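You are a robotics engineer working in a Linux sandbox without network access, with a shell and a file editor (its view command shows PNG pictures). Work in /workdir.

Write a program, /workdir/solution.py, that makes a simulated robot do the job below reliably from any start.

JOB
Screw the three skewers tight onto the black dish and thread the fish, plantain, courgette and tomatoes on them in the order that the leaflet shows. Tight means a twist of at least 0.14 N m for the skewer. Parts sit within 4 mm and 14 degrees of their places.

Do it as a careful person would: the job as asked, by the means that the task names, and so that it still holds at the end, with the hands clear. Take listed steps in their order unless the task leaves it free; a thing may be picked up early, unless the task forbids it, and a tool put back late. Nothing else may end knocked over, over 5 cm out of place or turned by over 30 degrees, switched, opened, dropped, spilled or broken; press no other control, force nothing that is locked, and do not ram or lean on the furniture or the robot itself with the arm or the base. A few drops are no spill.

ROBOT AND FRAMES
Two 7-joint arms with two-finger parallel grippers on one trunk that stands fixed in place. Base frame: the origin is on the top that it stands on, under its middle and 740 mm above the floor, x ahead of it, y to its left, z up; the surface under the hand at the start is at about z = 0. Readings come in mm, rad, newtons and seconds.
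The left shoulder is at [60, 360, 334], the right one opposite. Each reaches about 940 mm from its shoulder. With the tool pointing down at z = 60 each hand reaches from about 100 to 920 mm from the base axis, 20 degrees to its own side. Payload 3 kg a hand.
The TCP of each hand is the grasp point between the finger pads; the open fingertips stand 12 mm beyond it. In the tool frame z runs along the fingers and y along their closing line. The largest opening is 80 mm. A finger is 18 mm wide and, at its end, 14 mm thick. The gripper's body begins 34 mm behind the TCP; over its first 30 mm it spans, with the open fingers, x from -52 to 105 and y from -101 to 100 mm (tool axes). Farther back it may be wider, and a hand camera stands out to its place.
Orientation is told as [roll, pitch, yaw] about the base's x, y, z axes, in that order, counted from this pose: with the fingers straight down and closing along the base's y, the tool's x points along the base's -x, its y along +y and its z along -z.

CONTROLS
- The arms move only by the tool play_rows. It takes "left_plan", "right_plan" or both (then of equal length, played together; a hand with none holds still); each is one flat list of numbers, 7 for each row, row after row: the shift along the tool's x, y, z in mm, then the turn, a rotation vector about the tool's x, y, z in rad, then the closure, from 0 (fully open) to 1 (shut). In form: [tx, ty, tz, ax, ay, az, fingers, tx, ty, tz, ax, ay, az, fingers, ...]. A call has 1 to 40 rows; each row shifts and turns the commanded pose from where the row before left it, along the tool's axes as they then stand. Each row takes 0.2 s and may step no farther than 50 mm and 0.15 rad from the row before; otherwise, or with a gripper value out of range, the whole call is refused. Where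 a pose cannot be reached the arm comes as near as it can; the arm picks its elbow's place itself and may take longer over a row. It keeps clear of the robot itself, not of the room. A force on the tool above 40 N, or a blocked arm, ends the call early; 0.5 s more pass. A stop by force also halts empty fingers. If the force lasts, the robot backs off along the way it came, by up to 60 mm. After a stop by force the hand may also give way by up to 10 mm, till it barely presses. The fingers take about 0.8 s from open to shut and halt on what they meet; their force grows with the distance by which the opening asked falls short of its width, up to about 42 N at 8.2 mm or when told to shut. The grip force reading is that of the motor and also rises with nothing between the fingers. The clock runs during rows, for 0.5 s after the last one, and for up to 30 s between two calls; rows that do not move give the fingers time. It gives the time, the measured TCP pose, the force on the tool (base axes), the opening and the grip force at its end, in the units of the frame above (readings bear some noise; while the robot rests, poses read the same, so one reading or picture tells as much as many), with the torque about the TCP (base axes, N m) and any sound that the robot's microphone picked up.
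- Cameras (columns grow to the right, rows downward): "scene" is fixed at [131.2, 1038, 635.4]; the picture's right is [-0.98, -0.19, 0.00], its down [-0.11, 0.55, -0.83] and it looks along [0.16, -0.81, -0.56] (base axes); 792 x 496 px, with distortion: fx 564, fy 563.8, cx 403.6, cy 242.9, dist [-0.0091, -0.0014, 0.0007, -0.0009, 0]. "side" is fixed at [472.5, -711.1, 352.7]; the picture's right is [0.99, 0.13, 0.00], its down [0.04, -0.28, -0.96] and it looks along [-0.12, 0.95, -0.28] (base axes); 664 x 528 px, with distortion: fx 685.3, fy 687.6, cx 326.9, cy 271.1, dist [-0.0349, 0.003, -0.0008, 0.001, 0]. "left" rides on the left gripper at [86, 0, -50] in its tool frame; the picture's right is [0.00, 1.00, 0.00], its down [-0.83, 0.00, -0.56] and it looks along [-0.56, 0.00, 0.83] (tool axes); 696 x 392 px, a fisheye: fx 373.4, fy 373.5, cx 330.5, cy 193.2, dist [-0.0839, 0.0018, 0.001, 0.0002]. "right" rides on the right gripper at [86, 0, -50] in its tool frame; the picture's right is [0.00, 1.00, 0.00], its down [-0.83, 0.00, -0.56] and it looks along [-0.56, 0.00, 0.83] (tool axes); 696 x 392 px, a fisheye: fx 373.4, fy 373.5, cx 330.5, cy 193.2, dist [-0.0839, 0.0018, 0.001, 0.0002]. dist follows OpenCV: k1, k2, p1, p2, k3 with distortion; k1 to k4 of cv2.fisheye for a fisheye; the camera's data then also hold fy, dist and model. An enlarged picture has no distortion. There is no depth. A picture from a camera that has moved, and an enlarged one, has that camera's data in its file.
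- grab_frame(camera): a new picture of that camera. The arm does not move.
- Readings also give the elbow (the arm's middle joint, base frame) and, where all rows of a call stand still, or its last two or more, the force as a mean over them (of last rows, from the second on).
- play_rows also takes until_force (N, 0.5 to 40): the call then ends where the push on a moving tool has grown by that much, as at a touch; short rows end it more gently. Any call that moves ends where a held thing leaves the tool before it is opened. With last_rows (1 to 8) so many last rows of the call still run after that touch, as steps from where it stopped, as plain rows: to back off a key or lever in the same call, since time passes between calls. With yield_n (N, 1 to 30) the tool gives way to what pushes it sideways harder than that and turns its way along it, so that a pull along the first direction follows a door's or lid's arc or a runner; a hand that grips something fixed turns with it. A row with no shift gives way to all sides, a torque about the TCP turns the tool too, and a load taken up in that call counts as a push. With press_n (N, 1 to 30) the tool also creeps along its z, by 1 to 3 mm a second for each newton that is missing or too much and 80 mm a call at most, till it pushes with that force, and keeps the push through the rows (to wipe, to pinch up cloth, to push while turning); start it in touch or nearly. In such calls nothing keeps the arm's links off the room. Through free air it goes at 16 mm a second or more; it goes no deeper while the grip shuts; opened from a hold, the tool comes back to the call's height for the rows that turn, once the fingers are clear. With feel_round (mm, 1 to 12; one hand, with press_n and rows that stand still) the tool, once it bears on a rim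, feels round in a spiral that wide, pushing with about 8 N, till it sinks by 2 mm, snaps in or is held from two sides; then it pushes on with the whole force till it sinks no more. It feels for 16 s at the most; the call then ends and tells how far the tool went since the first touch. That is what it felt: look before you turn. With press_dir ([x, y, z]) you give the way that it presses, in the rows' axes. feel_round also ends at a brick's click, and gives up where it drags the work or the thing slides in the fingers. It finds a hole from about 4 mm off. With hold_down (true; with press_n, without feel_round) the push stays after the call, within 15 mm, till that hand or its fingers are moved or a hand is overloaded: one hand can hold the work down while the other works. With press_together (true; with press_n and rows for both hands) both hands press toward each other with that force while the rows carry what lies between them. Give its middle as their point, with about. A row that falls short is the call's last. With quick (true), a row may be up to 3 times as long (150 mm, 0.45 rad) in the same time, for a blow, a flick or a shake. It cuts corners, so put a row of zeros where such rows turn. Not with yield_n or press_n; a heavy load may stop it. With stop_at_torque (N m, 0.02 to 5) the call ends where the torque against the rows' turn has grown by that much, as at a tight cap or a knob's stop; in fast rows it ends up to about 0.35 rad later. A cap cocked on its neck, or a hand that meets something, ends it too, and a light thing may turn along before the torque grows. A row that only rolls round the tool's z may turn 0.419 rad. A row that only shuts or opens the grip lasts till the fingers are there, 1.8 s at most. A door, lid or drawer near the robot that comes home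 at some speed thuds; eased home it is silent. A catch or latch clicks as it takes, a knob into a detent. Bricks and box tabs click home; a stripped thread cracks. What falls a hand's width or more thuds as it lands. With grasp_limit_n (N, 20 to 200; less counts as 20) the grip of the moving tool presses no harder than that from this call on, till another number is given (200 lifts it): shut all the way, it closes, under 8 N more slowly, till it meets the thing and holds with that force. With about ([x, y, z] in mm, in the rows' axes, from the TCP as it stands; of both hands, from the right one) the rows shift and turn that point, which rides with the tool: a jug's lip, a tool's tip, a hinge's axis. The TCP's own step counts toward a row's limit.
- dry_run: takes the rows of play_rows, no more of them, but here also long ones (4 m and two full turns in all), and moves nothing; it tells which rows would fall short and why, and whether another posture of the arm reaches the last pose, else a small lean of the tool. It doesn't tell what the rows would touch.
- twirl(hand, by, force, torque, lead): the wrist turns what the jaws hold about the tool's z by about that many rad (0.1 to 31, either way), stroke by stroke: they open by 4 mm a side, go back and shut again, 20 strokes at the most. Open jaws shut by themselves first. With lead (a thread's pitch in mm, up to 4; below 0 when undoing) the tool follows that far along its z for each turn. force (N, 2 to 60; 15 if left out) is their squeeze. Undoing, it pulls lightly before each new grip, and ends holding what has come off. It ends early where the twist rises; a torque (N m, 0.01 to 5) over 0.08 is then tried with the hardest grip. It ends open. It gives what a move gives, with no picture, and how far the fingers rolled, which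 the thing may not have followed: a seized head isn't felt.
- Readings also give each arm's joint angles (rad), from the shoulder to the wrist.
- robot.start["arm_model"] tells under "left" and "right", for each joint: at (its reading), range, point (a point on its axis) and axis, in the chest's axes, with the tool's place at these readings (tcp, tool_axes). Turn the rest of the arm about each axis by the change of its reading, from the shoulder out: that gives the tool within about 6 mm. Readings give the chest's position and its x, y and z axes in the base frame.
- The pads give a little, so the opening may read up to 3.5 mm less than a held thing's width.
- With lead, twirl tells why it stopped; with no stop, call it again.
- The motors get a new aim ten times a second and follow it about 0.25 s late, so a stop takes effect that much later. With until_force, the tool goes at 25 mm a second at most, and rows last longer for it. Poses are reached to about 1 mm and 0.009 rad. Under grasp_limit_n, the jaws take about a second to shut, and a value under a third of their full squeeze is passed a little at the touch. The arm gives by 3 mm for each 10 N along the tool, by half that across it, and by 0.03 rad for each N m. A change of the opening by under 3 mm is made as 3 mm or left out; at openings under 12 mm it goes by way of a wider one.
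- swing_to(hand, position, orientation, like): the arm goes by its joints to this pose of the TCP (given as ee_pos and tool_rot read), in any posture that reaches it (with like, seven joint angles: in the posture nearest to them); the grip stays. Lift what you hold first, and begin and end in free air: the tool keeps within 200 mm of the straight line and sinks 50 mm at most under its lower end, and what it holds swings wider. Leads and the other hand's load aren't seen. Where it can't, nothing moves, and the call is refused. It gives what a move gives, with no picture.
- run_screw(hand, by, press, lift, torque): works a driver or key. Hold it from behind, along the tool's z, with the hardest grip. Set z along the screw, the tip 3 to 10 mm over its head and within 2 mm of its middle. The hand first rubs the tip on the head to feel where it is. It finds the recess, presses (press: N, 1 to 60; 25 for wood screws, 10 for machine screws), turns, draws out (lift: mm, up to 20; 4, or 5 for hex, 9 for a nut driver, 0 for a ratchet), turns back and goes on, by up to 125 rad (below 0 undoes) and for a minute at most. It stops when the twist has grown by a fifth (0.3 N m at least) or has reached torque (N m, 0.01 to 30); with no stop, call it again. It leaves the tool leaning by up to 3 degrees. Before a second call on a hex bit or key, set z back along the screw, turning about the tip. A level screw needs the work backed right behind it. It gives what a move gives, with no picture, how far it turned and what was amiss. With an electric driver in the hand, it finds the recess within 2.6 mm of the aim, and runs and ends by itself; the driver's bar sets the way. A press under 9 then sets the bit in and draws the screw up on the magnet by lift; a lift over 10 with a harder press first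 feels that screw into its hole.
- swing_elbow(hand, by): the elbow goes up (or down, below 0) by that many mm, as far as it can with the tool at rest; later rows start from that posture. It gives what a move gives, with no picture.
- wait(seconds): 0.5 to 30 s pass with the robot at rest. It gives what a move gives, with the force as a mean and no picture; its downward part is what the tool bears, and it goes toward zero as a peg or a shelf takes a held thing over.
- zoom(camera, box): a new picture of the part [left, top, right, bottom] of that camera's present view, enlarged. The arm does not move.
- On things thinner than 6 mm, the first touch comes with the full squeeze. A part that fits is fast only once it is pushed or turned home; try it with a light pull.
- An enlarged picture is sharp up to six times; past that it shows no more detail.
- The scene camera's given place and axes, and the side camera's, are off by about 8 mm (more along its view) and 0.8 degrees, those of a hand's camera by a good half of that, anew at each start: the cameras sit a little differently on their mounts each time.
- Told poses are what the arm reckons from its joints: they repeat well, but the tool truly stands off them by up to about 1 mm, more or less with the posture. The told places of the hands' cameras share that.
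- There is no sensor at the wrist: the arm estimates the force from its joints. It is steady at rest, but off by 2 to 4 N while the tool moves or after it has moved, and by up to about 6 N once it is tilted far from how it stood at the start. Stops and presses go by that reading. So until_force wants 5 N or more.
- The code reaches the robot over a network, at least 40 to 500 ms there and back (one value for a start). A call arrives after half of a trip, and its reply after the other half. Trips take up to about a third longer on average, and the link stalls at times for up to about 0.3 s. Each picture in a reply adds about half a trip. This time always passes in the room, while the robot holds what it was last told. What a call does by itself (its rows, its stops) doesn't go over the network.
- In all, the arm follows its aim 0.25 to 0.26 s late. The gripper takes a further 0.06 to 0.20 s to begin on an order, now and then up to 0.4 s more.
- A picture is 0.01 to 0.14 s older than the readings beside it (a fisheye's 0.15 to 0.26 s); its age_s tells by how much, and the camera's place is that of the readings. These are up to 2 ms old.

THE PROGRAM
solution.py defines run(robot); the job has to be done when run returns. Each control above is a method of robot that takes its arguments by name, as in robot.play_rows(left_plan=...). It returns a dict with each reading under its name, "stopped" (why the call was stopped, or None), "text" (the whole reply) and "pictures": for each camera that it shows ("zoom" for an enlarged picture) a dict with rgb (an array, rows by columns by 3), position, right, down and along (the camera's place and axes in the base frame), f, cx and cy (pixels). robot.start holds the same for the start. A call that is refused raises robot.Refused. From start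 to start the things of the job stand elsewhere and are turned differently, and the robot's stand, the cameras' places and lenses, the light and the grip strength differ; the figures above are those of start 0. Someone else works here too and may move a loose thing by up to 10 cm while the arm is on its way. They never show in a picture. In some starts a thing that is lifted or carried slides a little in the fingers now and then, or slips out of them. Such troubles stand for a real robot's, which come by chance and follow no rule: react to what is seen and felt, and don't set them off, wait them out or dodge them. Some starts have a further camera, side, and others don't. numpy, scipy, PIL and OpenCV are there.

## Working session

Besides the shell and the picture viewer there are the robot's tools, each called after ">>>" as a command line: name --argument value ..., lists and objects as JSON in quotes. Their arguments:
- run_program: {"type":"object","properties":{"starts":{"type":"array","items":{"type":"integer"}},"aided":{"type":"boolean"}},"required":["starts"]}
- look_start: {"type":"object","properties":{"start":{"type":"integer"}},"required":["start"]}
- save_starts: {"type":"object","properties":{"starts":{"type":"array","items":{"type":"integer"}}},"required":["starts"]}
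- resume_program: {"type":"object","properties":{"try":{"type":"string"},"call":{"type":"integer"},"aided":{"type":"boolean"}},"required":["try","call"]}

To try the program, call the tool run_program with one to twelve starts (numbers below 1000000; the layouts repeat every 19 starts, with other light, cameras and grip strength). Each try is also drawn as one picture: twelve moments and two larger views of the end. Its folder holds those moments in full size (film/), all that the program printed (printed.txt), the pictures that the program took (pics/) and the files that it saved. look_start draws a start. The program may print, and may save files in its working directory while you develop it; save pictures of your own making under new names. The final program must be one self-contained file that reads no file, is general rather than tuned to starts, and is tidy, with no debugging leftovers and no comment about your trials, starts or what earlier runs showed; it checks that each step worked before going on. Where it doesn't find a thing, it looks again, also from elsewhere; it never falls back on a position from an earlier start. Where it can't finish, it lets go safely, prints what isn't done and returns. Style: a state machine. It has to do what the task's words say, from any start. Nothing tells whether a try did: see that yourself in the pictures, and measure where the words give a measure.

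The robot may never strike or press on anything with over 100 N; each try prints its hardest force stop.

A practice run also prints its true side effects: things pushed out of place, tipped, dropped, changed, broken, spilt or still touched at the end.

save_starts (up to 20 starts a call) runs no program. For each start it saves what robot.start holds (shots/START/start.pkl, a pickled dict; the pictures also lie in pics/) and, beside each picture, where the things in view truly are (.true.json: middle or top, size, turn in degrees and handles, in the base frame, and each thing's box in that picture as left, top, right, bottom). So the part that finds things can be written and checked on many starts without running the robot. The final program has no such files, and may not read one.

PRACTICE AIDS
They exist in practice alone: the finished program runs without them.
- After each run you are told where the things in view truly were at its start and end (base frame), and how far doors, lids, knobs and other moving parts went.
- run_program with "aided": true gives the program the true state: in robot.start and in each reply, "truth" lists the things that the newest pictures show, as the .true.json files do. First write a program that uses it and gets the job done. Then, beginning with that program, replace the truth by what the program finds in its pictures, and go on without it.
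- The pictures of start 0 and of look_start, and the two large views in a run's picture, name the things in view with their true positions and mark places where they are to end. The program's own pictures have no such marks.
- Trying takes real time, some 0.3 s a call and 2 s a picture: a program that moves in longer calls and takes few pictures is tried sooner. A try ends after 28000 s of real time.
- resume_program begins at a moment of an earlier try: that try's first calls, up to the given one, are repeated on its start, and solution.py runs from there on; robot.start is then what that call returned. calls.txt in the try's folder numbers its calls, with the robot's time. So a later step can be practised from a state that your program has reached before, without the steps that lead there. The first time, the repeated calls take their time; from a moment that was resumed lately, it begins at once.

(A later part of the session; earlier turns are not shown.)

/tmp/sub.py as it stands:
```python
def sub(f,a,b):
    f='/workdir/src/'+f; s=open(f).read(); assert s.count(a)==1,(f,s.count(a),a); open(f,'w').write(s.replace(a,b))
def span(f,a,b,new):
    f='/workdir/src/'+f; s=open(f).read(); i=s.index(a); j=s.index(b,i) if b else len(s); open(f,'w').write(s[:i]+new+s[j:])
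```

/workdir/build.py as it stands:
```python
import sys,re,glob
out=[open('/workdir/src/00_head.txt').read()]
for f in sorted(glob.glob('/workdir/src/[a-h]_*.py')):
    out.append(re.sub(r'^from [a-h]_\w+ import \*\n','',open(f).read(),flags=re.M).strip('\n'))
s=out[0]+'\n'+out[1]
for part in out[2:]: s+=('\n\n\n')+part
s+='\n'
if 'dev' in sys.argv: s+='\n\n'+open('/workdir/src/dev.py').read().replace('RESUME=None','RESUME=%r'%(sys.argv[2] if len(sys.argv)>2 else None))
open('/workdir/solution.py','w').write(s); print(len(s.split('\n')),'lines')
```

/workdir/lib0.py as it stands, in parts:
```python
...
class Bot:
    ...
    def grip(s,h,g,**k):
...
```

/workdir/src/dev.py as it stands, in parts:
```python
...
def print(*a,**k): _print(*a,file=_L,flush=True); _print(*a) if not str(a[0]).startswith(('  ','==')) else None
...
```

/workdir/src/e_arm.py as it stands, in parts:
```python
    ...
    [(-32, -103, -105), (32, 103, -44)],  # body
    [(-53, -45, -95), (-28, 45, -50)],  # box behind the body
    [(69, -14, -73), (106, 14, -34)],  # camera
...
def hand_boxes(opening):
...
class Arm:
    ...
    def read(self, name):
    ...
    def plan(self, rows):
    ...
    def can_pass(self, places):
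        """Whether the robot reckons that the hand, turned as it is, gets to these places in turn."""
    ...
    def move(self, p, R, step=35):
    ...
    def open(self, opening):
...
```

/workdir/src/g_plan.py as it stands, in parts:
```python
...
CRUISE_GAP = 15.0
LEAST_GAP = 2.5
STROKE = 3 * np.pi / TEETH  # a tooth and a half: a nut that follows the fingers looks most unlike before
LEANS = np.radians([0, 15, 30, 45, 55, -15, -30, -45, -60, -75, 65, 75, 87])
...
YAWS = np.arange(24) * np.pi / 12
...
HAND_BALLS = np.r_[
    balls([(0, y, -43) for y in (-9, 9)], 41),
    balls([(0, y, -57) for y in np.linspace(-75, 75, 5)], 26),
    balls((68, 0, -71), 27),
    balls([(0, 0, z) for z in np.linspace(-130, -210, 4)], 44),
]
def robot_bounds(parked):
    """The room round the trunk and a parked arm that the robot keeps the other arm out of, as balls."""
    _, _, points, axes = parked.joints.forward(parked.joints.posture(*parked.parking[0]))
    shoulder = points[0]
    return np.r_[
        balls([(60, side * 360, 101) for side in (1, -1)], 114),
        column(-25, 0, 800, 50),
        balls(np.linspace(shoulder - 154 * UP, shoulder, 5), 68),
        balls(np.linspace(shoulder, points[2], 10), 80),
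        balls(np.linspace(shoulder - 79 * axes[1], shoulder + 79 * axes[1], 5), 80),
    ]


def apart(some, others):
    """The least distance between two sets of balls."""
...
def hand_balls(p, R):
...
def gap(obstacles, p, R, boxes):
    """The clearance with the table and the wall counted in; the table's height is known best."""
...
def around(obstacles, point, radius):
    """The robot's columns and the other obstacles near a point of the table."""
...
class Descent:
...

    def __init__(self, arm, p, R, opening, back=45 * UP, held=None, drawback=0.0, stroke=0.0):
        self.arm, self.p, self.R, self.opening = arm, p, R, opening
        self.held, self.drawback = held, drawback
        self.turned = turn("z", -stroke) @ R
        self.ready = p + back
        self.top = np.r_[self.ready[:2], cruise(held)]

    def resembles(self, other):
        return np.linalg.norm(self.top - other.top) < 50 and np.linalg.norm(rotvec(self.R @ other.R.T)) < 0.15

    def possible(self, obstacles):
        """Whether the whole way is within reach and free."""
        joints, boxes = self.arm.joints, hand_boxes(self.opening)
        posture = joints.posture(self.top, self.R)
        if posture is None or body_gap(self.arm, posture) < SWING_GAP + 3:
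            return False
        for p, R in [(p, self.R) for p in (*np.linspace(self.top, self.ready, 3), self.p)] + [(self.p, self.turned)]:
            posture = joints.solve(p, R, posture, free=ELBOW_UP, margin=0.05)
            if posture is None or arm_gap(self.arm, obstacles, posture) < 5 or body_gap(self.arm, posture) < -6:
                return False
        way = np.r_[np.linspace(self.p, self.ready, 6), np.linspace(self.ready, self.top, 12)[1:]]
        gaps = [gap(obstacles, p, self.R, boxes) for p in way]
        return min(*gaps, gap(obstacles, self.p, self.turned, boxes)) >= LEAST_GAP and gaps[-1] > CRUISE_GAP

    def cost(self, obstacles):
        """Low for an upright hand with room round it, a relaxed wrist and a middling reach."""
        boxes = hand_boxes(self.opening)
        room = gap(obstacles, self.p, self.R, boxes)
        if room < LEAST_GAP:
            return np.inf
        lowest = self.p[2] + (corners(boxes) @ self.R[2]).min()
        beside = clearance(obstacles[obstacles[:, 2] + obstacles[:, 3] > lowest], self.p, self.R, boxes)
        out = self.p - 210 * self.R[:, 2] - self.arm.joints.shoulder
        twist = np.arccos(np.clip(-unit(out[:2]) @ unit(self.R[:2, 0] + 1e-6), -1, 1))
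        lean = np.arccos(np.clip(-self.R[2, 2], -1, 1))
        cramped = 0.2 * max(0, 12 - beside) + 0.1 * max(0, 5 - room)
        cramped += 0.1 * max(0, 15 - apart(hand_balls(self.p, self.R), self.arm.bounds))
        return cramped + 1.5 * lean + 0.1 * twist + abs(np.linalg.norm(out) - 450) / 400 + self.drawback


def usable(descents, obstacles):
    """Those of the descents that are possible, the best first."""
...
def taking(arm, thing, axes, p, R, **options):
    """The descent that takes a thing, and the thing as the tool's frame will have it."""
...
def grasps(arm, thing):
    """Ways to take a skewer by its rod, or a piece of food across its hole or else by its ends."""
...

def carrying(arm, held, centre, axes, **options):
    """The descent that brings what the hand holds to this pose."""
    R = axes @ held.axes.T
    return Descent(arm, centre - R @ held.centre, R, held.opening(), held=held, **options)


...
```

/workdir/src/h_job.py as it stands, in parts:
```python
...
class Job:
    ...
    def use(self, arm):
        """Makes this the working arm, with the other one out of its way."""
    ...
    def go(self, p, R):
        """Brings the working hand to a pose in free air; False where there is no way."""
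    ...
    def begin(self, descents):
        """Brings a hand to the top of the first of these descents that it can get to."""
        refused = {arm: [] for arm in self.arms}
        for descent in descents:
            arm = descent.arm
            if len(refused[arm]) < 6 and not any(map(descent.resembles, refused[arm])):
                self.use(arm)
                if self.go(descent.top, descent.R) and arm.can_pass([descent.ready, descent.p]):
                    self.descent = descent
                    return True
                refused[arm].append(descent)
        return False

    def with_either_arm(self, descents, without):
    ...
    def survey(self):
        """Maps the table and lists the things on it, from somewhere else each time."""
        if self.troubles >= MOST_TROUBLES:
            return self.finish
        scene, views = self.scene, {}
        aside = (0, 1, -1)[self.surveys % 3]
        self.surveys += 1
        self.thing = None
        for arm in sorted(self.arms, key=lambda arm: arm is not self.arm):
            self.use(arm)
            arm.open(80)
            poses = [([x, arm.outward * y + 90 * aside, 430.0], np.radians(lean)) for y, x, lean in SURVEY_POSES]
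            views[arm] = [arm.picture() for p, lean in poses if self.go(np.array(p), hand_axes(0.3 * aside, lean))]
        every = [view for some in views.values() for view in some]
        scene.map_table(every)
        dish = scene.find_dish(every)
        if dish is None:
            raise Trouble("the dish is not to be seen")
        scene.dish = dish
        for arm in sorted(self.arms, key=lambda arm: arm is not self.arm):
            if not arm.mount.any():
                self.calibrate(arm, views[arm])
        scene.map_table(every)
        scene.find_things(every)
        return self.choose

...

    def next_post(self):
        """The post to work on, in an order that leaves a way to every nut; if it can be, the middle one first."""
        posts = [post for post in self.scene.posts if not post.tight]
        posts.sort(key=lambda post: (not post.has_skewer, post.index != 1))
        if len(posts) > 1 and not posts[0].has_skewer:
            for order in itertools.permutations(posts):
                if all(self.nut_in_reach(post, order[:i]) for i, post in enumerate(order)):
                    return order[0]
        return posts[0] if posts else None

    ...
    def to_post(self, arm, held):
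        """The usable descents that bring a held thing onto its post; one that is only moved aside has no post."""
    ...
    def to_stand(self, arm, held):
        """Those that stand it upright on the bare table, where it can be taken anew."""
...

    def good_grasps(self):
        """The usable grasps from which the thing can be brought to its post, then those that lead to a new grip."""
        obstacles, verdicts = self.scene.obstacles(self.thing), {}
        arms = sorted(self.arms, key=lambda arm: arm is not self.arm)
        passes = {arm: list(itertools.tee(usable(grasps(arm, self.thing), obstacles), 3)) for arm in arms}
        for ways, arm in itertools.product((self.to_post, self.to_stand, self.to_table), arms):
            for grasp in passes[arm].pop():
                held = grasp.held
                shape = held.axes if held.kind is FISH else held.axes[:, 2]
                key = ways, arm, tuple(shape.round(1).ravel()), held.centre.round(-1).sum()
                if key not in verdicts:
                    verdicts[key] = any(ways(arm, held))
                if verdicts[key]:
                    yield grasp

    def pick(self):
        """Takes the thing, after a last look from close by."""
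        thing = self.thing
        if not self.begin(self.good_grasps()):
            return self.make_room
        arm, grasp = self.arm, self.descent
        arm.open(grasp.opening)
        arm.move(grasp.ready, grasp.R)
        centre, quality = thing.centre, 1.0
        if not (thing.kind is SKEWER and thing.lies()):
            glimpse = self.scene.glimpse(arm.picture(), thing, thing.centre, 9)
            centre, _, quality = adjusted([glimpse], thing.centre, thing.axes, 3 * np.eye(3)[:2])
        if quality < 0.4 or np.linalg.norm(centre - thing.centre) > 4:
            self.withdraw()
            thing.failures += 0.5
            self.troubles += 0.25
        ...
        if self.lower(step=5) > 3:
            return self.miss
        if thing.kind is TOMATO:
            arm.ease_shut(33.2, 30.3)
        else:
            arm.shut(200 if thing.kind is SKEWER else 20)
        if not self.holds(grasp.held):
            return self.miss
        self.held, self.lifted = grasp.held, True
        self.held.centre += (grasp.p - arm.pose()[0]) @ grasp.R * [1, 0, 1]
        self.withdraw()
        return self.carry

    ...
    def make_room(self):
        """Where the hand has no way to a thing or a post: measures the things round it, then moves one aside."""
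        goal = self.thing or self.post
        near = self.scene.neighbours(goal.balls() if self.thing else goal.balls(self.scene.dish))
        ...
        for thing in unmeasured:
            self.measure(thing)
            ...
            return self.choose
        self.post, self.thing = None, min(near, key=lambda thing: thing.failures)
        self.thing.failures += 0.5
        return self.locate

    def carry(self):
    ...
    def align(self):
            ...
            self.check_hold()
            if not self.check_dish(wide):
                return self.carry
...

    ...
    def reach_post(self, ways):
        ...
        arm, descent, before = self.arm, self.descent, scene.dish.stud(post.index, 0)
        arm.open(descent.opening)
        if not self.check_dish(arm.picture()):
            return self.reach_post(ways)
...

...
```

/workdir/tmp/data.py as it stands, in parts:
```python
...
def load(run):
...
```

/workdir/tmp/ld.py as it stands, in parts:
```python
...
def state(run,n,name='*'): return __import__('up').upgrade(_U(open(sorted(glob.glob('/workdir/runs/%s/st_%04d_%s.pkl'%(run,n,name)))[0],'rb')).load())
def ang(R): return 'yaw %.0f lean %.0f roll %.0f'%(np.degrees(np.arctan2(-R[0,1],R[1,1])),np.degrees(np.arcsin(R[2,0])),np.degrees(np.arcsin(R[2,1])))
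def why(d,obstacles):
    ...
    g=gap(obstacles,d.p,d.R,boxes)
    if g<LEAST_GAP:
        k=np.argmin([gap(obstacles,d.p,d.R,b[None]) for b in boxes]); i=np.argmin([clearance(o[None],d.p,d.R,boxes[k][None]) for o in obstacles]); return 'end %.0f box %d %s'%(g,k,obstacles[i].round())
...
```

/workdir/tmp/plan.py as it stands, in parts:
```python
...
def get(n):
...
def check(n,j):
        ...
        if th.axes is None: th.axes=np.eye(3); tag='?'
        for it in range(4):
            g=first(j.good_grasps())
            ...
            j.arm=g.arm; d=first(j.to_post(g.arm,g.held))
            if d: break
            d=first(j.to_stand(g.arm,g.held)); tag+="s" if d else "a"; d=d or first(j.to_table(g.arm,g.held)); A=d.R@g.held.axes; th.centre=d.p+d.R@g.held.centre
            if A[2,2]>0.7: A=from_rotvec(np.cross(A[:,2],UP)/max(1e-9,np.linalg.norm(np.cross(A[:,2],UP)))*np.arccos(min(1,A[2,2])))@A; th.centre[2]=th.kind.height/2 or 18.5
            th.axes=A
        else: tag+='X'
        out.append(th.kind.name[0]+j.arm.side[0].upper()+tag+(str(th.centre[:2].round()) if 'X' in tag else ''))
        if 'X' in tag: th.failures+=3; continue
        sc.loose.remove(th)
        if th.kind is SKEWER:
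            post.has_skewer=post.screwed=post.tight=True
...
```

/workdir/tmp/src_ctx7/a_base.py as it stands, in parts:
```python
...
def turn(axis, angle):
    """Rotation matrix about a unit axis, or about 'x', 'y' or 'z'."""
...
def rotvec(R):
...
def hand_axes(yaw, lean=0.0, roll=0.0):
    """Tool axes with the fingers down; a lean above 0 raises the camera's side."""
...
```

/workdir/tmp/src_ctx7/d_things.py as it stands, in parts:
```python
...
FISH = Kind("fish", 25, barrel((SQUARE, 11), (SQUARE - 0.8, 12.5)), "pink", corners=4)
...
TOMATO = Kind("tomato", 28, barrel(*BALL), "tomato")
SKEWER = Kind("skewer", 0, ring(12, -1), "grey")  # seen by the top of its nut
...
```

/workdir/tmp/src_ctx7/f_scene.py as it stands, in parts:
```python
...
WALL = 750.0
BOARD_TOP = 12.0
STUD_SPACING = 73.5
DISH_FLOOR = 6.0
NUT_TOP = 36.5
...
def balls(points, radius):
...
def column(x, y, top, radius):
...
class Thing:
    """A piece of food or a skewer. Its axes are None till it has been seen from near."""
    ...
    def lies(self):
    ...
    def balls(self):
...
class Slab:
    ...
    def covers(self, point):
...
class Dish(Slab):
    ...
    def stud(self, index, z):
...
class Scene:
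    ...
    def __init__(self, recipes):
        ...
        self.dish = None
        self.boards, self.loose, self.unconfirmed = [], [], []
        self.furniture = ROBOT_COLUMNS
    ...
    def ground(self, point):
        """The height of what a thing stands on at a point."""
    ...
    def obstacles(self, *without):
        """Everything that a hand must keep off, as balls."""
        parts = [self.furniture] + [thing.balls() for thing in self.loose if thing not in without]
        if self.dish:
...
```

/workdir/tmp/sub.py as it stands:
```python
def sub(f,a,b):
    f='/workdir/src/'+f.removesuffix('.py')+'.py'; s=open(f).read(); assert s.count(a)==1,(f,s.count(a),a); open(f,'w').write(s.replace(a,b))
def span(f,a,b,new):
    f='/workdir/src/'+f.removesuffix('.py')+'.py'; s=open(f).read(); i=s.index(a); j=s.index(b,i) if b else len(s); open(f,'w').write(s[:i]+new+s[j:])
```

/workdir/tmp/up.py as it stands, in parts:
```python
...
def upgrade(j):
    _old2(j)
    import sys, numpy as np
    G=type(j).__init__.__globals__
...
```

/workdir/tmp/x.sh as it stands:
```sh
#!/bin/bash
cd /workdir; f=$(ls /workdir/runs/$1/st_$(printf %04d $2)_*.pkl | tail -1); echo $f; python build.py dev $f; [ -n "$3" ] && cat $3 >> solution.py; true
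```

```bash
cd /workdir/tmp && cat > t43.py <<'EOF'
from ld import *
D=pickle.load(open('probeE.pkl','rb')); D=[d for d in D if abs(d['tag'][1])<=60]
D2=[d for d in pickle.load(open('probeD.pkl','rb')) if not d['other'] and d['p'][2]<120]
def res(S,D): return np.array([min((np.linalg.norm(S[:,:3]@d['R'].T+d['p']-[60,s*360,101],axis=1)-S[:,3]).min()-114 for s in(1,-1)) for d in D])
best=[]
for y,z,r in itertools.product(range(0,60,8),range(-60,20,8),range(10,46,4)):
    S=np.r_[HAND_BALLS,balls([(0,y,z),(0,-y,z)],r)]; best.append((np.abs(res(S,D)+1).mean(),y,z,r))
for b in sorted(best)[:4]:
    _,y,z,r=b; S=np.r_[HAND_BALLS,balls([(0,y,z),(0,-y,z)],r)]; e=res(S,D2); print(b,np.percentile(res(S,D),[0,5,50,95,100]).round(1),np.percentile(e[e<40],[0,5,50,95,100]).round(1))
e=res(HAND_BALLS,D2); print(np.percentile(res(HAND_BALLS,D),[0,5,50,95,100]).round(1),np.percentile(e[e<40],[0,5,50,95,100]).round(1))
EOF
export OMP_NUM_THREADS=1; python t43.py
```

```text
(np.float64(2.307390692015812), 40, 12, 18) [-8.9 -6.  -1.4  2.3 10.6] [-28.6 -27.2  -2.5   9.9  23.4]
(np.float64(2.3122803102899274), 48, 12, 14) [-8.9 -6.  -1.3  3.6 10.6] [-31.  -25.9  -2.5   9.9  23.4]
(np.float64(2.3190768026861215), 40, 4, 18) [-8.9 -5.8 -1.   3.2 10.6] [-24.2 -20.6  -2.5   9.9  23.4]
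(np.float64(2.3274836716254317), 32, 12, 18) [-8.9 -5.9 -1.   3.5 10.6] [-24.6 -22.1  -2.5   9.9  23.4]
[-8.9 -5.8 -0.6 11.1 20.2] [-8.4 -6.8  0.1 13.7 23.4]
```

```bash
cd /workdir/tmp && python - <<'EOF'
from sub import *
sub('e_arm','[(-53, -45, -95), (-28, 45, -50)]','[(-53, -45, -95), (-28, 45, -48)]')
EOF
cat > t44.py <<'EOF'
from plan import *
cases=[(state('041_start45',767,'pick'),None),(state('041_start46',726,'pick'),None),(state('041_start46',754,'pick'),None),(get(10),(181,-404)),(get(3),(194,-394)),(get(3),(145,223))]
for j,at in cases:
    th=j.thing if at is None else min(j.scene.loose,key=lambda t:np.linalg.norm(t.centre[:2]-at))
    if at: j.scene.loose=[t for t in j.scene.loose if t.kind is not SKEWER]
    print(th.kind.name,th.centre.round(),th.axes[:,2].round(2)); O=around(j.scene.obstacles(th),th.centre,330); out=[]
    for arm in j.arms:
      if np.linalg.norm((th.centre-arm.joints.shoulder)[:2])>300: continue
      for spin,lean,roll in itertools.product(YAWS,(40,45,48,51,54,57),(0,10,-10)):
        A=th.axes if th.axes[2,2]>0 else th.axes@turn('y',np.pi)
        R=A@hand_axes(spin,np.radians(lean),np.radians(roll))
        for off in ((0,0,6),(-5,0,6),(0,0,9.5),(-5,0,9.5)):
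            p=th.centre-R@off; b=apart(hand_balls(p,R),arm.bounds)
            if b<-6: continue
            d=taking(arm,th,A,p,R,back=-45*R[:,2]); g=gap(O,p,R,hand_boxes(d.opening))
            if g>-1: out.append((min(g-2,b),ang(R),off,round(g,1),round(b,1),d))
    out.sort(key=lambda o:-o[0])
    for o in out[:5]: print('  ',*o[1:-1],why(o[-1],O))
EOF
export OMP_NUM_THREADS=1; python t44.py
```

```text
plantain [ 185. -298.   11.] [ 0. -0.  1.]
   yaw 88 lean 57 roll 0 (-5, 0, 9.5) 0.1 -3.0 end 0 box 5 [ 260. -242.   15.    2.]
   yaw 88 lean 51 roll 0 (0, 0, 9.5) 1.8 -4.7 end 2 box 5 [ 260. -238.   15.    2.]
   yaw 88 lean 54 roll 0 (-5, 0, 9.5) 2.7 -5.9 OK
fish [165. 287.  13.] [ 0. -0.  1.]
   yaw -39 lean 48 roll 0 (-5, 0, 9.5) 3.8 -0.9 OK
   yaw -24 lean 48 roll 0 (-5, 0, 9.5) 3.8 -1.1 OK
   yaw -54 lean 44 roll -10 (-5, 0, 9.5) 0.6 -0.1 end 1 box 0 [201. 275.  10.   2.]
   yaw -54 lean 48 roll 0 (-5, 0, 9.5) 3.8 -1.4 OK
   yaw -69 lean 44 roll -10 (-5, 0, 9.5) 0.2 3.4 end 0 box 0 [213. 278.  10.   2.]
tomato [ 181. -351.   14.] [0. 0. 1.]
   yaw 44 lean 44 roll 10 (-5, 0, 9.5) 1.5 -1.8 end 2 box 6 [ 265. -331.   10.    2.]
   yaw -1 lean 51 roll -0 (-5, 0, 9.5) 2.1 -1.8 end 2 box 6 [ 253. -397.   10.    2.]
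   yaw 14 lean 51 roll -0 (-5, 0, 9.5) 1.4 -2.0 end 1 box 6 [ 247. -307.   10.    2.]
   yaw -16 lean 51 roll -0 (-5, 0, 9.5) 1.4 -2.6 end 1 box 6 [ 253. -373.   10.    2.]
   yaw -31 lean 44 roll -10 (-5, 0, 9.5) 2.3 -2.7 end 2 box 6 [ 265. -355.   10.    2.]
tomato [ 181. -404.   14.] [-0.  0.  1.]
   yaw -13 lean 48 roll -0 (-5, 0, 9.5) 4.7 -0.1 OK
   yaw 2 lean 44 roll 10 (-5, 0, 9.5) 1.7 1.6 end 2 box 6 [ 257. -443.   10.    2.]
   yaw 2 lean 48 roll -0 (0, 0, 9.5) 1.6 1.8 end 2 box 6 [ 258. -377.   10.    2.]
   yaw 17 lean 51 roll -0 (-5, 0, 9.5) 1.4 2.4 end 1 box 6 [ 240. -341.   10.    2.]
   yaw -13 lean 51 roll -0 (-5, 0, 9.5) 1.4 5.3 end 1 box 6 [ 251. -431.   10.    2.]
tomato [ 194. -394.   14.] [0. 0. 1.]
   yaw -46 lean 54 roll 0 (-5, 0, 9.5) 17.8 17.8 OK
   yaw -31 lean 54 roll 0 (-5, 0, 9.5) 17.8 19.8 OK
   yaw -16 lean 54 roll 0 (-5, 0, 9.5) 17.8 20.6 OK
   yaw -1 lean 54 roll 0 (-5, 0, 9.5) 17.8 20.1 OK
   yaw 14 lean 54 roll 0 (-5, 0, 9.5) 17.8 18.4 OK
fish [145. 223.  13.] [0. 0. 1.]
   yaw -7 lean 40 roll 0 (-5, 0, 9.5) 13.1 12.6 top reach
   yaw -7 lean 40 roll 0 (-5, 0, 6) 11.0 11.2 top reach
   yaw -22 lean 40 roll 0 (-5, 0, 9.5) 8.9 18.2 OK
   yaw -7 lean 40 roll 0 (0, 0, 9.5) 8.5 16.9 OK
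   yaw -22 lean 40 roll 0 (-5, 0, 6) 8.4 16.1 OK
```

```bash
cd /workdir/tmp && cat > ed3.py <<'EOF'
from sub import *
sub('g_plan','''    balls([(0, y, -43) for y in (-9, 9)], 41),
''','''    balls([(0, y, 4) for y in (-40, 40)], 16),
    balls([(0, y, -43) for y in (-9, 9)], 41),
''')
sub('g_plan','''    def resembles(self, other):
        return np.linalg.norm(self.top - other.top) < 50 and np.linalg.norm(rotvec(self.R @ other.R.T)) < 0.15

''','')
sub('g_plan','''held=None, drawback=0.0, stroke=0.0):
        self.arm, self.p, self.R, self.opening = arm, p, R, opening
        self.held, self.drawback = held, drawback
''','''held=None, drawback=0.0, stroke=0.0, margin=2.5):
        self.arm, self.p, self.R, self.opening = arm, p, R, opening
        self.held, self.drawback, self.margin = held, drawback, margin
''')
sub('g_plan','self.turned, boxes)) >= LEAST_GAP and','self.turned, boxes)) >= self.margin and')
sub('g_plan','LEAST_GAP = 2.5\n','')
sub('g_plan','''        room = gap(obstacles, self.p, self.R, boxes)
        if room < LEAST_GAP:
            return np.inf
''','''        from_robot = apart(hand_balls(self.p, self.R), self.arm.bounds)
        room = gap(obstacles, self.p, self.R, boxes) if from_robot > -6 else 0
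        if room < self.margin:
            return np.inf
''')
sub('g_plan','''        cramped = 0.2 * max(0, 12 - beside) + 0.1 * max(0, 5 - room)
        cramped += 0.1 * max(0, 15 - apart(hand_balls(self.p, self.R), self.arm.bounds))
''','''        cramped = 0.2 * max(0, 12 - beside) + 0.1 * max(0, 5 - room, 15 - from_robot) + max(0, 1 - from_robot)
''')
sub('g_plan','''def carrying(''','''def fingertip_grasps(arm, thing):
    """Ways to take a piece of food with the fingers' very ends, where there is no room for more."""
    axes = thing.axes if thing.axes[2, 2] > -0.5 else thing.axes @ turn("y", np.pi)
    level = axes if axes[2, 2] > 0.9 else turn("z", np.arctan2(*axes[1::-1, 2]))
    spins = YAWS[np.arange(24) % 6 != 3] if thing.kind is FISH else YAWS
    places = [(0, 0, 6), (-5, 0, 6), (0, 0, 9.5), (-5, 0, 9.5)] + [(-9, 0, 9.5)] * (thing.kind is not TOMATO)
    for spin, lean, roll in itertools.product(spins, np.radians([0, 20, 40, 45, 48, 51, 55]), np.radians([0, 10, -10])):
        R = level @ hand_axes(spin, lean, roll)
        for place in places if thing.kind is not SKEWER else []:
            drawback = np.linalg.norm(place) / 10 + 4 * abs(roll)
            yield taking(arm, thing, axes, thing.centre - R @ place, R, back=-45 * R[:, 2], drawback=drawback, margin=1)


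def carrying(''')
sub('h_job','''        refused = {arm: [] for arm in self.arms}
        for descent in descents:
            arm = descent.arm
            if len(refused[arm]) < 6 and not any(map(descent.resembles, refused[arm])):
                self.use(arm)
                if self.go(descent.top, descent.R) and arm.can_pass([descent.ready, descent.p]):
                    self.descent = descent
                    return True
                refused[arm].append(descent)
        return False
''','''        for descent in itertools.islice(descents, 16):
            arm = descent.arm
            self.use(arm)
            if not self.held:
                arm.open(descent.opening)
            if self.go(descent.top, descent.R) and arm.can_pass([descent.ready, descent.p]):
                self.descent = descent
                return True
        return False
''')
sub('h_job','''        arm.open(grasp.opening)
        arm.move(grasp.ready''','''        arm.move(grasp.ready''')
sub('h_job','''        arm.open(descent.opening)
        if not self.check_dish''','''        if not self.check_dish''')
span('h_job','    def good_grasps(','    def pick(','''    def good_grasps(self):
        """The usable grasps from which the thing can be brought to its post, then those that lead to a new grip."""
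        obstacles, verdicts = self.scene.obstacles(self.thing), {}
        arms = sorted(self.arms, key=lambda arm: arm is not self.arm)
        onward = (self.to_post, self.to_stand, self.to_table)
        for manner, goals in ((grasps, onward), (fingertip_grasps, onward[1:])):
            passes = {arm: list(itertools.tee(usable(manner(arm, self.thing), obstacles), 3)) for arm in arms}
            for ways, arm in itertools.product(goals, arms):
                for grasp in passes[arm].pop():
                    held = grasp.held
                    shape = held.axes if held.kind is FISH else held.axes[:, 2]
                    key = ways, arm, tuple(shape.round(1).ravel()), held.centre.round(-1).sum()
                    if key not in verdicts:
                        verdicts[key] = any(ways(arm, held))
                    if verdicts[key]:
                        yield grasp

''')
EOF
python ed3.py; sed -i 's/LEAST_GAP/d.margin/g' ld.py
cat > t39.py <<'EOF'
from plan import *
cases=[(state('041_start45',767,'pick'),None),(get(7),(185,-298)),(state('041_start46',726,'pick'),None),(state('041_start46',754,'pick'),None),(get(10),(181,-404)),(get(3),(194,-394)),(get(3),(145,223))]
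for j,at in cases:
    if at:
        j.thing=min(j.scene.loose,key=lambda t:np.linalg.norm(t.centre[:2]-at)); j.post=None
        j.scene.loose=[t for t in j.scene.loose if t.kind is not SKEWER]
    print(j.thing.kind.name,j.thing.centre.round()); t0=time.time()
    for g in itertools.islice(j.good_grasps(),4):
        print('  ',g.arm.side,ang(g.R),g.p.round(),g.held.centre.round(),round(apart(hand_balls(g.p,g.R),g.arm.bounds),1),round(gap(j.scene.obstacles(j.thing),g.p,g.R,hand_boxes(g.opening)),1),any(j.to_post(g.arm,g.held)),any(j.to_stand(g.arm,g.held)),'%.0fs'%(time.time()-t0))
EOF
export OMP_NUM_THREADS=1; python t39.py
```

```text
plantain [ 185. -298.   11.]
   right yaw 88 lean 51 roll 0 [ 185. -291.   16.] [-0. -0.  9.] -4.7 1.8 True True 1s
   right yaw 88 lean 55 roll 0 [ 185. -293.   20.] [-5.  0. 10.] -4.9 1.8 True True 2s
   right yaw 88 lean 51 roll 0 [ 185. -291.   16.] [-0. -0.  9.] -4.7 1.8 True True 3s
   right yaw 88 lean 55 roll 0 [ 185. -293.   20.] [-5.  0. 10.] -4.9 1.8 True True 3s
plantain [ 185. -299.   11.]
   right yaw 68 lean 45 roll 0 [ 185. -299.   23.] [-8.  0.  8.] 1.1 3.4 False True 0s
   right yaw 8 lean 45 roll 0 [ 185. -299.   23.] [-8.  0.  8.] 1.6 2.8 False True 1s
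   right yaw 83 lean 55 roll 0 [ 185. -299.   23.] [-10.   0.   7.] -2.9 4.5 False True 1s
   right yaw 68 lean 45 roll 0 [ 185. -299.   23.] [-8.  0.  8.] 1.1 3.4 False True 1s
fish [165. 287.  13.]
   left yaw -39 lean 51 roll 0 [166. 286.  25.] [-9. -0. 10.] 2.5 3.0 False True 1s
   left yaw -24 lean 51 roll 0 [166. 286.  25.] [-9.  0.  9.] 2.3 3.0 False True 1s
   left yaw -54 lean 51 roll 0 [166. 285.  25.] [-9. -0.  9.] 1.9 3.0 False True 1s
   left yaw -9 lean 51 roll 0 [166. 287.  25.] [-9. -0.  9.] 1.2 3.0 False True 2s
tomato [ 181. -351.   14.]
   right yaw -1 lean 51 roll -0 [ 185. -351.   24.] [-5.  0. 10.] -1.8 2.1 True True 1s
   right yaw 14 lean 51 roll -0 [ 185. -350.   24.] [-5. -0. 10.] -2.0 1.4 True True 1s
   right yaw -16 lean 51 roll -0 [ 185. -353.   24.] [-5.  0.  9.] -2.6 1.4 True True 1s
   right yaw 29 lean 51 roll 0 [ 185. -349.   24.] [-5. -0. 10.] -3.1 1.4 True True 1s
tomato [ 181. -404.   14.]
   right yaw -13 lean 51 roll -0 [ 185. -404.   24.] [-5. -0.  9.] 5.3 1.4 False True 1s
   right yaw 2 lean 51 roll -0 [ 185. -403.   24.] [-5. -0. 10.] 4.3 1.4 False True 1s
   right yaw 2 lean 48 roll -0 [ 188. -403.   20.] [ 0.  0. 10.] 1.8 1.6 False True 1s
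   right yaw 17 lean 51 roll -0 [ 185. -402.   24.] [-5. -0. 10.] 2.4 1.4 False True 1s
tomato [ 194. -394.   14.]
   right yaw -16 lean 55 roll 0 [ 194. -394.   18.] [-3.  0.  2.] 17.0 4.2 False True 1s
   right yaw -1 lean 55 roll 0 [ 194. -394.   18.] [-3.  0.  2.] 16.5 4.2 False True 1s
   right yaw -31 lean 55 roll 0 [ 194. -394.   18.] [-3.  0.  2.] 16.3 4.2 False True 1s
   right yaw 14 lean 55 roll 0 [ 194. -394.   18.] [-3.  0.  2.] 15.0 4.2 False True 1s
fish [145. 223.  13.]
   left yaw -22 lean 45 roll 0 [145. 223.  22.] [-6.  0.  6.] 23.1 7.0 False True 1s
   left yaw -7 lean 45 roll 0 [145. 223.  22.] [-6.  0.  6.] 15.1 7.0 False True 1s
   left yaw -22 lean 45 roll 0 [145. 223.  25.] [-8.  0.  8.] 23.5 10.0 False True 1s
   left yaw -7 lean 45 roll 0 [145. 223.  25.] [-8.  0.  8.] 14.3 10.0 False True 1s
```

```bash
cd /workdir/tmp && cat > ed4.py <<'EOF'
from sub import *
sub('g_plan','''        column(-25, 0, 800, 50),
''','''        column(-28, 0, 150, 52),
        balls([(-25, 0, z) for z in range(180, 800, 30)], 18),
''')
span('g_plan','def fingertip_grasps(','def carrying(','''def fingertip_grasps(arm, thing):
    """Ways to take a piece of food with the fingers' very ends, where there is no room for more."""
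    kind = thing.kind
    axes = thing.axes if thing.axes[2, 2] > -0.5 else thing.axes @ turn("y", np.pi)
    level = axes if axes[2, 2] > 0.9 else turn("z", np.arctan2(*axes[1::-1, 2]))
    places = [(0, 0, 6), (-5, 0, 6), (0, 0, 9.5), (-5, 0, 9.5), (-9, 0, 9.5)][: {SKEWER: 0, TOMATO: 4}.get(kind)]
    for spin, lean, roll in itertools.product(YAWS, np.radians([0, 20, 40, 45, 48, 51, 55]), np.radians([0, 10, -10])):
        R = level @ hand_axes(spin, lean, roll)
        for place in places:
            drawback = np.linalg.norm(place) / 10 + 4 * abs(roll) + 2 * (kind is FISH) * abs(np.sin(2 * spin))
            yield taking(arm, thing, axes, thing.centre - R @ place, R, back=-45 * R[:, 2], drawback=drawback, margin=1)


''')
sub('h_job','''        for descent in itertools.islice(descents, 16):
            arm = descent.arm
            self.use(arm)
            if not self.held:
                arm.open(descent.opening)
            if self.go(descent.top, descent.R) and arm.can_pass([descent.ready, descent.p]):
                self.descent = descent
                return True
        return False
''','''        tried = []
        for descent in (descent for descent in descents if tried.count(descent.arm) < 8):
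            arm = descent.arm
            self.use(arm)
            if not self.held:
                arm.open(descent.opening)
            if self.go(descent.top, descent.R) and arm.can_pass([descent.ready, descent.p]):
                self.descent = descent
                return True
            tried.append(arm)
        return False
''')
sub('h_job','''            return self.finish
        if self.post is None:
''','''            return self.finish
        if not any(post.has_skewer for post in posts):
            for thing in filter(self.cornered, self.scene.loose):
                self.use(self.arms[int(thing.centre[1] < 0)])
                return self.move_aside(thing)
        if self.post is None:
''')
sub('h_job','''    def next_post(self):''','''    def cornered(self, thing):
        """Whether the finished skewers would bar the way to a piece that has not been tried yet."""
        scene = self.scene
        studs = [scene.dish.stud(post.index, 0) for post in scene.posts]
        if thing.kind is SKEWER or thing.failures or distance.cdist(studs, [thing.centre]).min() > 230:
            return False
        obstacles = np.vstack([scene.furniture, scene.dish.balls(), *(column(*stud[:2], 145, 21) for stud in studs)])
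        piece = Thing(thing.kind, [*thing.centre[:2], scene.ground(thing.centre) + thing.kind.height / 2], np.eye(3))
        return not any(any(usable(grasps(arm, piece), obstacles)) for arm in self.arms)

    def move_aside(self, thing):
        self.post, self.thing = None, thing
        thing.failures += 0.5
        return self.locate

    def next_post(self):''')
sub('h_job','''        self.post, self.thing = None, min(near, key=lambda thing: thing.failures)
        self.thing.failures += 0.5
        return self.locate
''','''        return self.move_aside(min(near, key=lambda thing: thing.failures))
''')
# pegs
sub('h_job','''        self.held, self.lifted = grasp.held, True
''','''        if thing.kind is SKEWER and not thing.lies() and self.scene.boards[0].covers(thing.centre):
            self.scene.pegs.append(balls([*thing.centre[:2], PEG_TOP - 4], 4))
        self.held, self.lifted = grasp.held, True
''')
sub('f_scene','BOARD_TOP = 12.0\n','BOARD_TOP = 12.0\nPEG_TOP = 23.0\n')
sub('f_scene','self.boards, self.loose, self.unconfirmed = [], [], []','self.boards, self.pegs, self.loose, self.unconfirmed = [], [], [], []')
sub('f_scene','parts = [self.furniture] + [thing','parts = [self.furniture, *self.pegs] + [thing')
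sub('h_job','obstacles = np.vstack([scene.furniture, scene.dish.balls(), *(col','obstacles = np.vstack([scene.furniture, scene.dish.balls(), *(col')
EOF
python ed4.py; sed -i "s/    import sys, numpy as np/&; j.scene.__dict__.setdefault('pegs',[])/" up.py
python - <<'EOF'
s=open('/workdir/tmp/plan.py').read()
s=s.replace("""            if d: break
""","""            if d: break
            if post is None: tag+='^'
""").replace("""            th.axes=A
        else""","""            th.axes=A
            if post is None: break
        else""").replace("""        sc.loose.remove(th)
""","""        if post is None: continue
        sc.loose.remove(th)
        if th.kind is SKEWER: sc.pegs.append(balls([*th.centre[:2],19],4))
""").replace("for it in range(4)","for it in range(3)")
open('/workdir/tmp/plan.py','w').write(s)
EOF
export OMP_NUM_THREADS=1; (timeout 500 python plan.py 4 7 8 10 3 0 1 2 5 > p1.txt 2>&1 &) ; timeout 500 python plan.py 6 9 11 12 13 14 15 16 17 18; cat p1.txt
```

```text
6 sR99 sR99 sR96 pR cR fR fR tR cR pR tR cR fL tL pL 16s
9 sR99 sR99 sR99 pL cL fL tL fL cL pL cR tR tR pR fL 16s
11 sR99 sR99 sR99 pR cR fL tL cL fL pL tL cR tR pL fLs 17s
12 sR99 sR99 sR99 pR cR fL tL fL cR tR pR cR tR pL fL 14s
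13 fL^s sL99 sL95 sL99 fL cL pL cL tL fLs tL cL pLs tL fL pL 23s
14 sR99 sR99 sR99 pR cR fR tR fL cL pL tR cR tR fL pL 15s
15 sR99 sR99 sR99 pR cR fL tL cL fL?s tL cL pL tL fLs pL 23s
16 sR99 sR99 sR99 fR pR cR fR tR cR cR tR pL tL fL pL 19s
17 tR^s sR99 sR99 sR97 pR cR fR fR tR cR pR cR tR fL tL pR 22s
18 sL99 sR99 sR99 cR pR fLs tL cL fL pL cR tR tR pR fLs 16s
4 sR97 sR99 sR99 cR pRs fL tL cL fR tR pR cR tR pL fR 34s
7 pR^s sR99 sR99 sR97 fR pR cR fR tR cR cR pL tR fL tR pR 17s
8 sR99 sR99 sR99 pR cR fR tR cR fL pL tR cR pR fLs tR 16s
10 sR99 sR99 sR99 cR pR fR fR tR cR cR tR pL fL pL tR 14s
3 sR99 sR99 sR97 pR cR fL cL fLs tR cR tR pLs fRs tR pL 19s
0 sL99 sL95 sR99 cR fL pL tL cL fL tL cL pR pR tL fL 18s
1 sR99 sR99 sR91 pR cR fL fL tL cL pL tL cR tR fL pLs 17s
2 sR99 sR99 sR99 fR cR pR fRs tR cR pR tR cR tR fR pL 18s
5 sR99 sR99 sR99 pR cR fL tL fL cR tR cR pL pL fR tR 21s
```

```bash
cd /workdir
tmp/x.sh 041_start46 726
```

```text
/workdir/runs/041_start46/st_0726_pick.pkl
2106 lines
```

>>> resume_program --try "041_start46" --call 726 --aided true

```text
start 46: the program ran to its end; ended at 1319 s after 114 calls; force stops 0; side effects: none; picture: runs/044_start46/film.png
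truly, at the start (base frame, mm): skewer dish middle [362.0, -108.0, 15.0], turned -84.0 degrees; plantain slice middle [197.0, 13.0, 11.0], turned 159.0 degrees; fish chunk middle [166.0, 286.0, 13.0], turned -40.0 degrees; courgette slice middle [418.0, -515.0, 9.0], turned 65.0 degrees; cherry tomato middle [311.0, -368.0, 26.0], turned -125.0 degrees; courgette slice middle [193.0, -447.0, 9.0], turned 138.0 degrees; cherry tomato middle [503.0, -448.0, 14.0], turned 64.0 degrees; plantain slice middle [389.0, 141.0, 23.0], turned -166.0 degrees; fish chunk middle [274.0, 126.0, 25.0], turned 3.0 degrees; fish chunk middle [402.0, 296.0, 25.0], turned -39.0 degrees; courgette slice middle [479.0, -207.0, 9.0], turned 174.0 degrees; cherry tomato middle [182.0, -353.0, 14.0], turned -61.0 degrees; plantain slice middle [181.0, 164.0, 11.0], turned 131.0 degrees; skewer middle [280.0, -445.0, 85.0], turned -90.0 degrees; skewer middle [355.0, -445.0, 85.0], turned -90.0 degrees; skewer middle [430.0, -445.0, 85.0], turned -90.0 degrees
truly, at the end (base frame, mm): skewer dish middle [362.0, -108.0, 15.0], turned -84.0 degrees; plantain slice middle [361.0, -96.0, 92.0], turned 168.0 degrees; fish chunk middle [360.0, -96.0, 115.0], turned -84.0 degrees; courgette slice middle [369.0, -171.0, 70.0], turned -167.0 degrees; cherry tomato middle [368.0, -170.0, 92.0], turned -143.0 degrees; courgette slice middle [354.0, -21.0, 91.0], turned -61.0 degrees; cherry tomato middle [361.0, -96.0, 67.0], turned 101.0 degrees; plantain slice middle [353.0, -22.0, 47.0], turned -155.0 degrees; fish chunk middle [369.0, -171.0, 49.0], turned -85.0 degrees; fish chunk middle [354.0, -22.0, 70.0], turned -88.0 degrees; courgette slice middle [361.0, -95.0, 45.0], turned -166.0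 degrees; cherry tomato middle [353.0, -23.0, 113.0], turned 88.0 degrees; plantain slice middle [368.0, -170.0, 117.0], turned -14.0 degrees; skewer middle [368.0, -171.0, 91.0], turned -86.0 degrees; skewer middle [354.0, -22.0, 91.0], turned -25.0 degrees; skewer middle [361.0, -96.0, 91.0], turned -41.0 degrees
```

```bash
cd /workdir && tmp/f 044_start46 720 900 | cut -c1-200 | head -70; tmp/x.sh 041_start45 0 >/dev/null; python build.py dev
```

```text
== #726 t=0 pick right 'fish', [165, 287, 13], 1
 descent left [166 286 25] yaw -39 lean 51 roll 0 [-9 , -0 , 9.5], [0.78, -0 , -0.63]
 pick fish [165.4 286.5 12.5] d [0.7 -0.4 0 ] tilt 0 yaw -39 q 0.80 || err [-0.6 0.5 -0.5] tilt 0 yaw -40.0
 #735 {'lim': 20} [166.3, 285.9, 25.8] op 30.8 19.4 
== #737 t=1173 carry left 'fish', [165, 287, 13], 1
 no descent
== #737 t=1173 set_down left 'fish', [165, 287, 13], 1
 descent left [512 -81 26] yaw -90 lean 51 roll -0 [-9.4, -0 , 9.5], [0.78, -0 , -0.63]
 #741 {'uf': 6} [512.3, -81.7, 25.7] op 30.8 19.2 
== #744 t=1188 locate left 'fish', [512, -80, 12], 1
 fit 2 [512.3 -80.2 13.3] tilt 4 yaw 1 q 0.90 || err [-0.7 -0.2 0.3] tilt 0 yaw -91.0
 fit 3 [511.6 -80.5 13.5] tilt 2 yaw -1 q 0.83 || err [-1.4 -0.5 0.5] tilt 0 yaw -91.0
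== #758 t=1204 pick left 'fish', [512, -81, 13], 1
 descent left [512 -81 22] yaw -91 lean 15 roll -0 [-2.3, -0 , 8.7], [0.26, 0 , -0.97]
 pick fish [511.8 -80.3 12.5] d [0.1 0.4 0 ] tilt 0 yaw -91 q 0.81 || err [-1.2 -0.3 -0.5] tilt 0 yaw -91.0
 #766 {'lim': 20} [512.2, -80.8, 22.0] op 31.0 19.2 
== #768 t=1221 carry left 'fish', [512, -80, 13], 1
 descent left [361 -97 134] yaw -84 lean 15 roll 0 [-2.1, -0 , 9.3], [0.26, 0 , -0.97]
== #770 t=1223 align left 'fish', [512, -80, 13], 1
== #776 t=1228 thread left 'fish', [512, -80, 13], 1
 #778 {'uf': 6} [360.0, -96.5, 174.7] op 31.0 18.8 
 depth 10.3 off [0 0.1] 
 #779 {'uf': 6} [360.2, -96.4, 134.7] op 31.0 18.4 
 depth 50.3 off [0.3 0.1] 
== #782 t=1240 inspect left 'fish', [512, -80, 13], 1
 inspect fish [356.4 -88.6 146.7] d [-3.6 7.7 31.7] tilt 0 yaw -84 q 0.46 || err [-3.6 7.4 31.7] tilt 0 yaw -84.0
 inspect fish [359.5 -95.1 116.6] d [-0.4 1.2 1.6] tilt 0 yaw -82 q 0.77 || err [-0.5 0.9 1.6] tilt 0 yaw -84.0
 TRUTH inspect [[362.0, -108.0, 15.0], -84.0, 0, [361.0, -96.0, 92.0], 168.0, 0, [360.0, -96.0, 115.0], -84.0, 0, [361.0, -96.0, 67.0], 101.0, 0, [361
== #790 t=1244 locate left 'tomato', [182, -355, 18], 0
 fit 2 [180.9 -351.5 13.5] tilt 1 yaw 141 q 0.96 || err [-1.1 1.5 -0.5] tilt 180 yaw -61.0
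== #799 t=1254 pick left 'tomato', [181, -351, 14], 0
 descent right [185 -351 24] yaw 6 lean 51 roll -0 [-5 , -0 , 9.5], [0.78, 0 , -0.63]
 pick tomato [180.9 -353.2 14 ] d [-0.1 -1.8 0 ] tilt 0 yaw 141 q 0.98 || err [-1.1 -0.2 -0 ] tilt 180 yaw -61.0
 eased 8 30.75 31.3 2.1
== #817 t=1289 carry right 'tomato', [181, -352, 14], 0
 descent right [348 -21 134] yaw 156 lean 51 roll 0 [-4.7, -0 , 10.1], [0.78, 0 , -0.63]
== #819 t=1292 align right 'tomato', [181, -352, 14], 0
== #825 t=1297 thread right 'tomato', [181, -352, 14], 0
 slide 0.3 grip 31.3 2.4 err [0.5 0.1 0.4] tilt 180 yaw 88.0
 #829 {'uf': 6} [350.0, -21.4, 176.6] op 31.0 1.5 
 depth 10.4 off [0.7 0.4] 
 slide 0.7 grip 30.9 0.7 err [1.5 -0.4 0.6] tilt 180 yaw 88.0
 #832 {'uf': 6} [349.8, -20.8, 134.3] op 30.9 1.4 
 depth 52.7 off [0.6 1 ] 
== #835 t=1312 inspect right 'tomato', [181, -352, 14], 0
 inspect tomato [352.7 -23.3 117.6] d [-1 0.5 4.1] tilt 0 yaw -84 q 0.96 || err [-0.3 -0.3 4.6] tilt 180 yaw 88.0
 TRUTH inspect [[354.0, -21.0, 91.0], -61.0, 0, [353.0, -22.0, 47.0], -155.0, 0, [354.0, -22.0, 70.0], -88.0, 0, [353.0, -23.0, 113.0], 88.0, 180, [35
== #839 t=1313 finish right 
== #840 t=1318 report right 
2106 lines
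```

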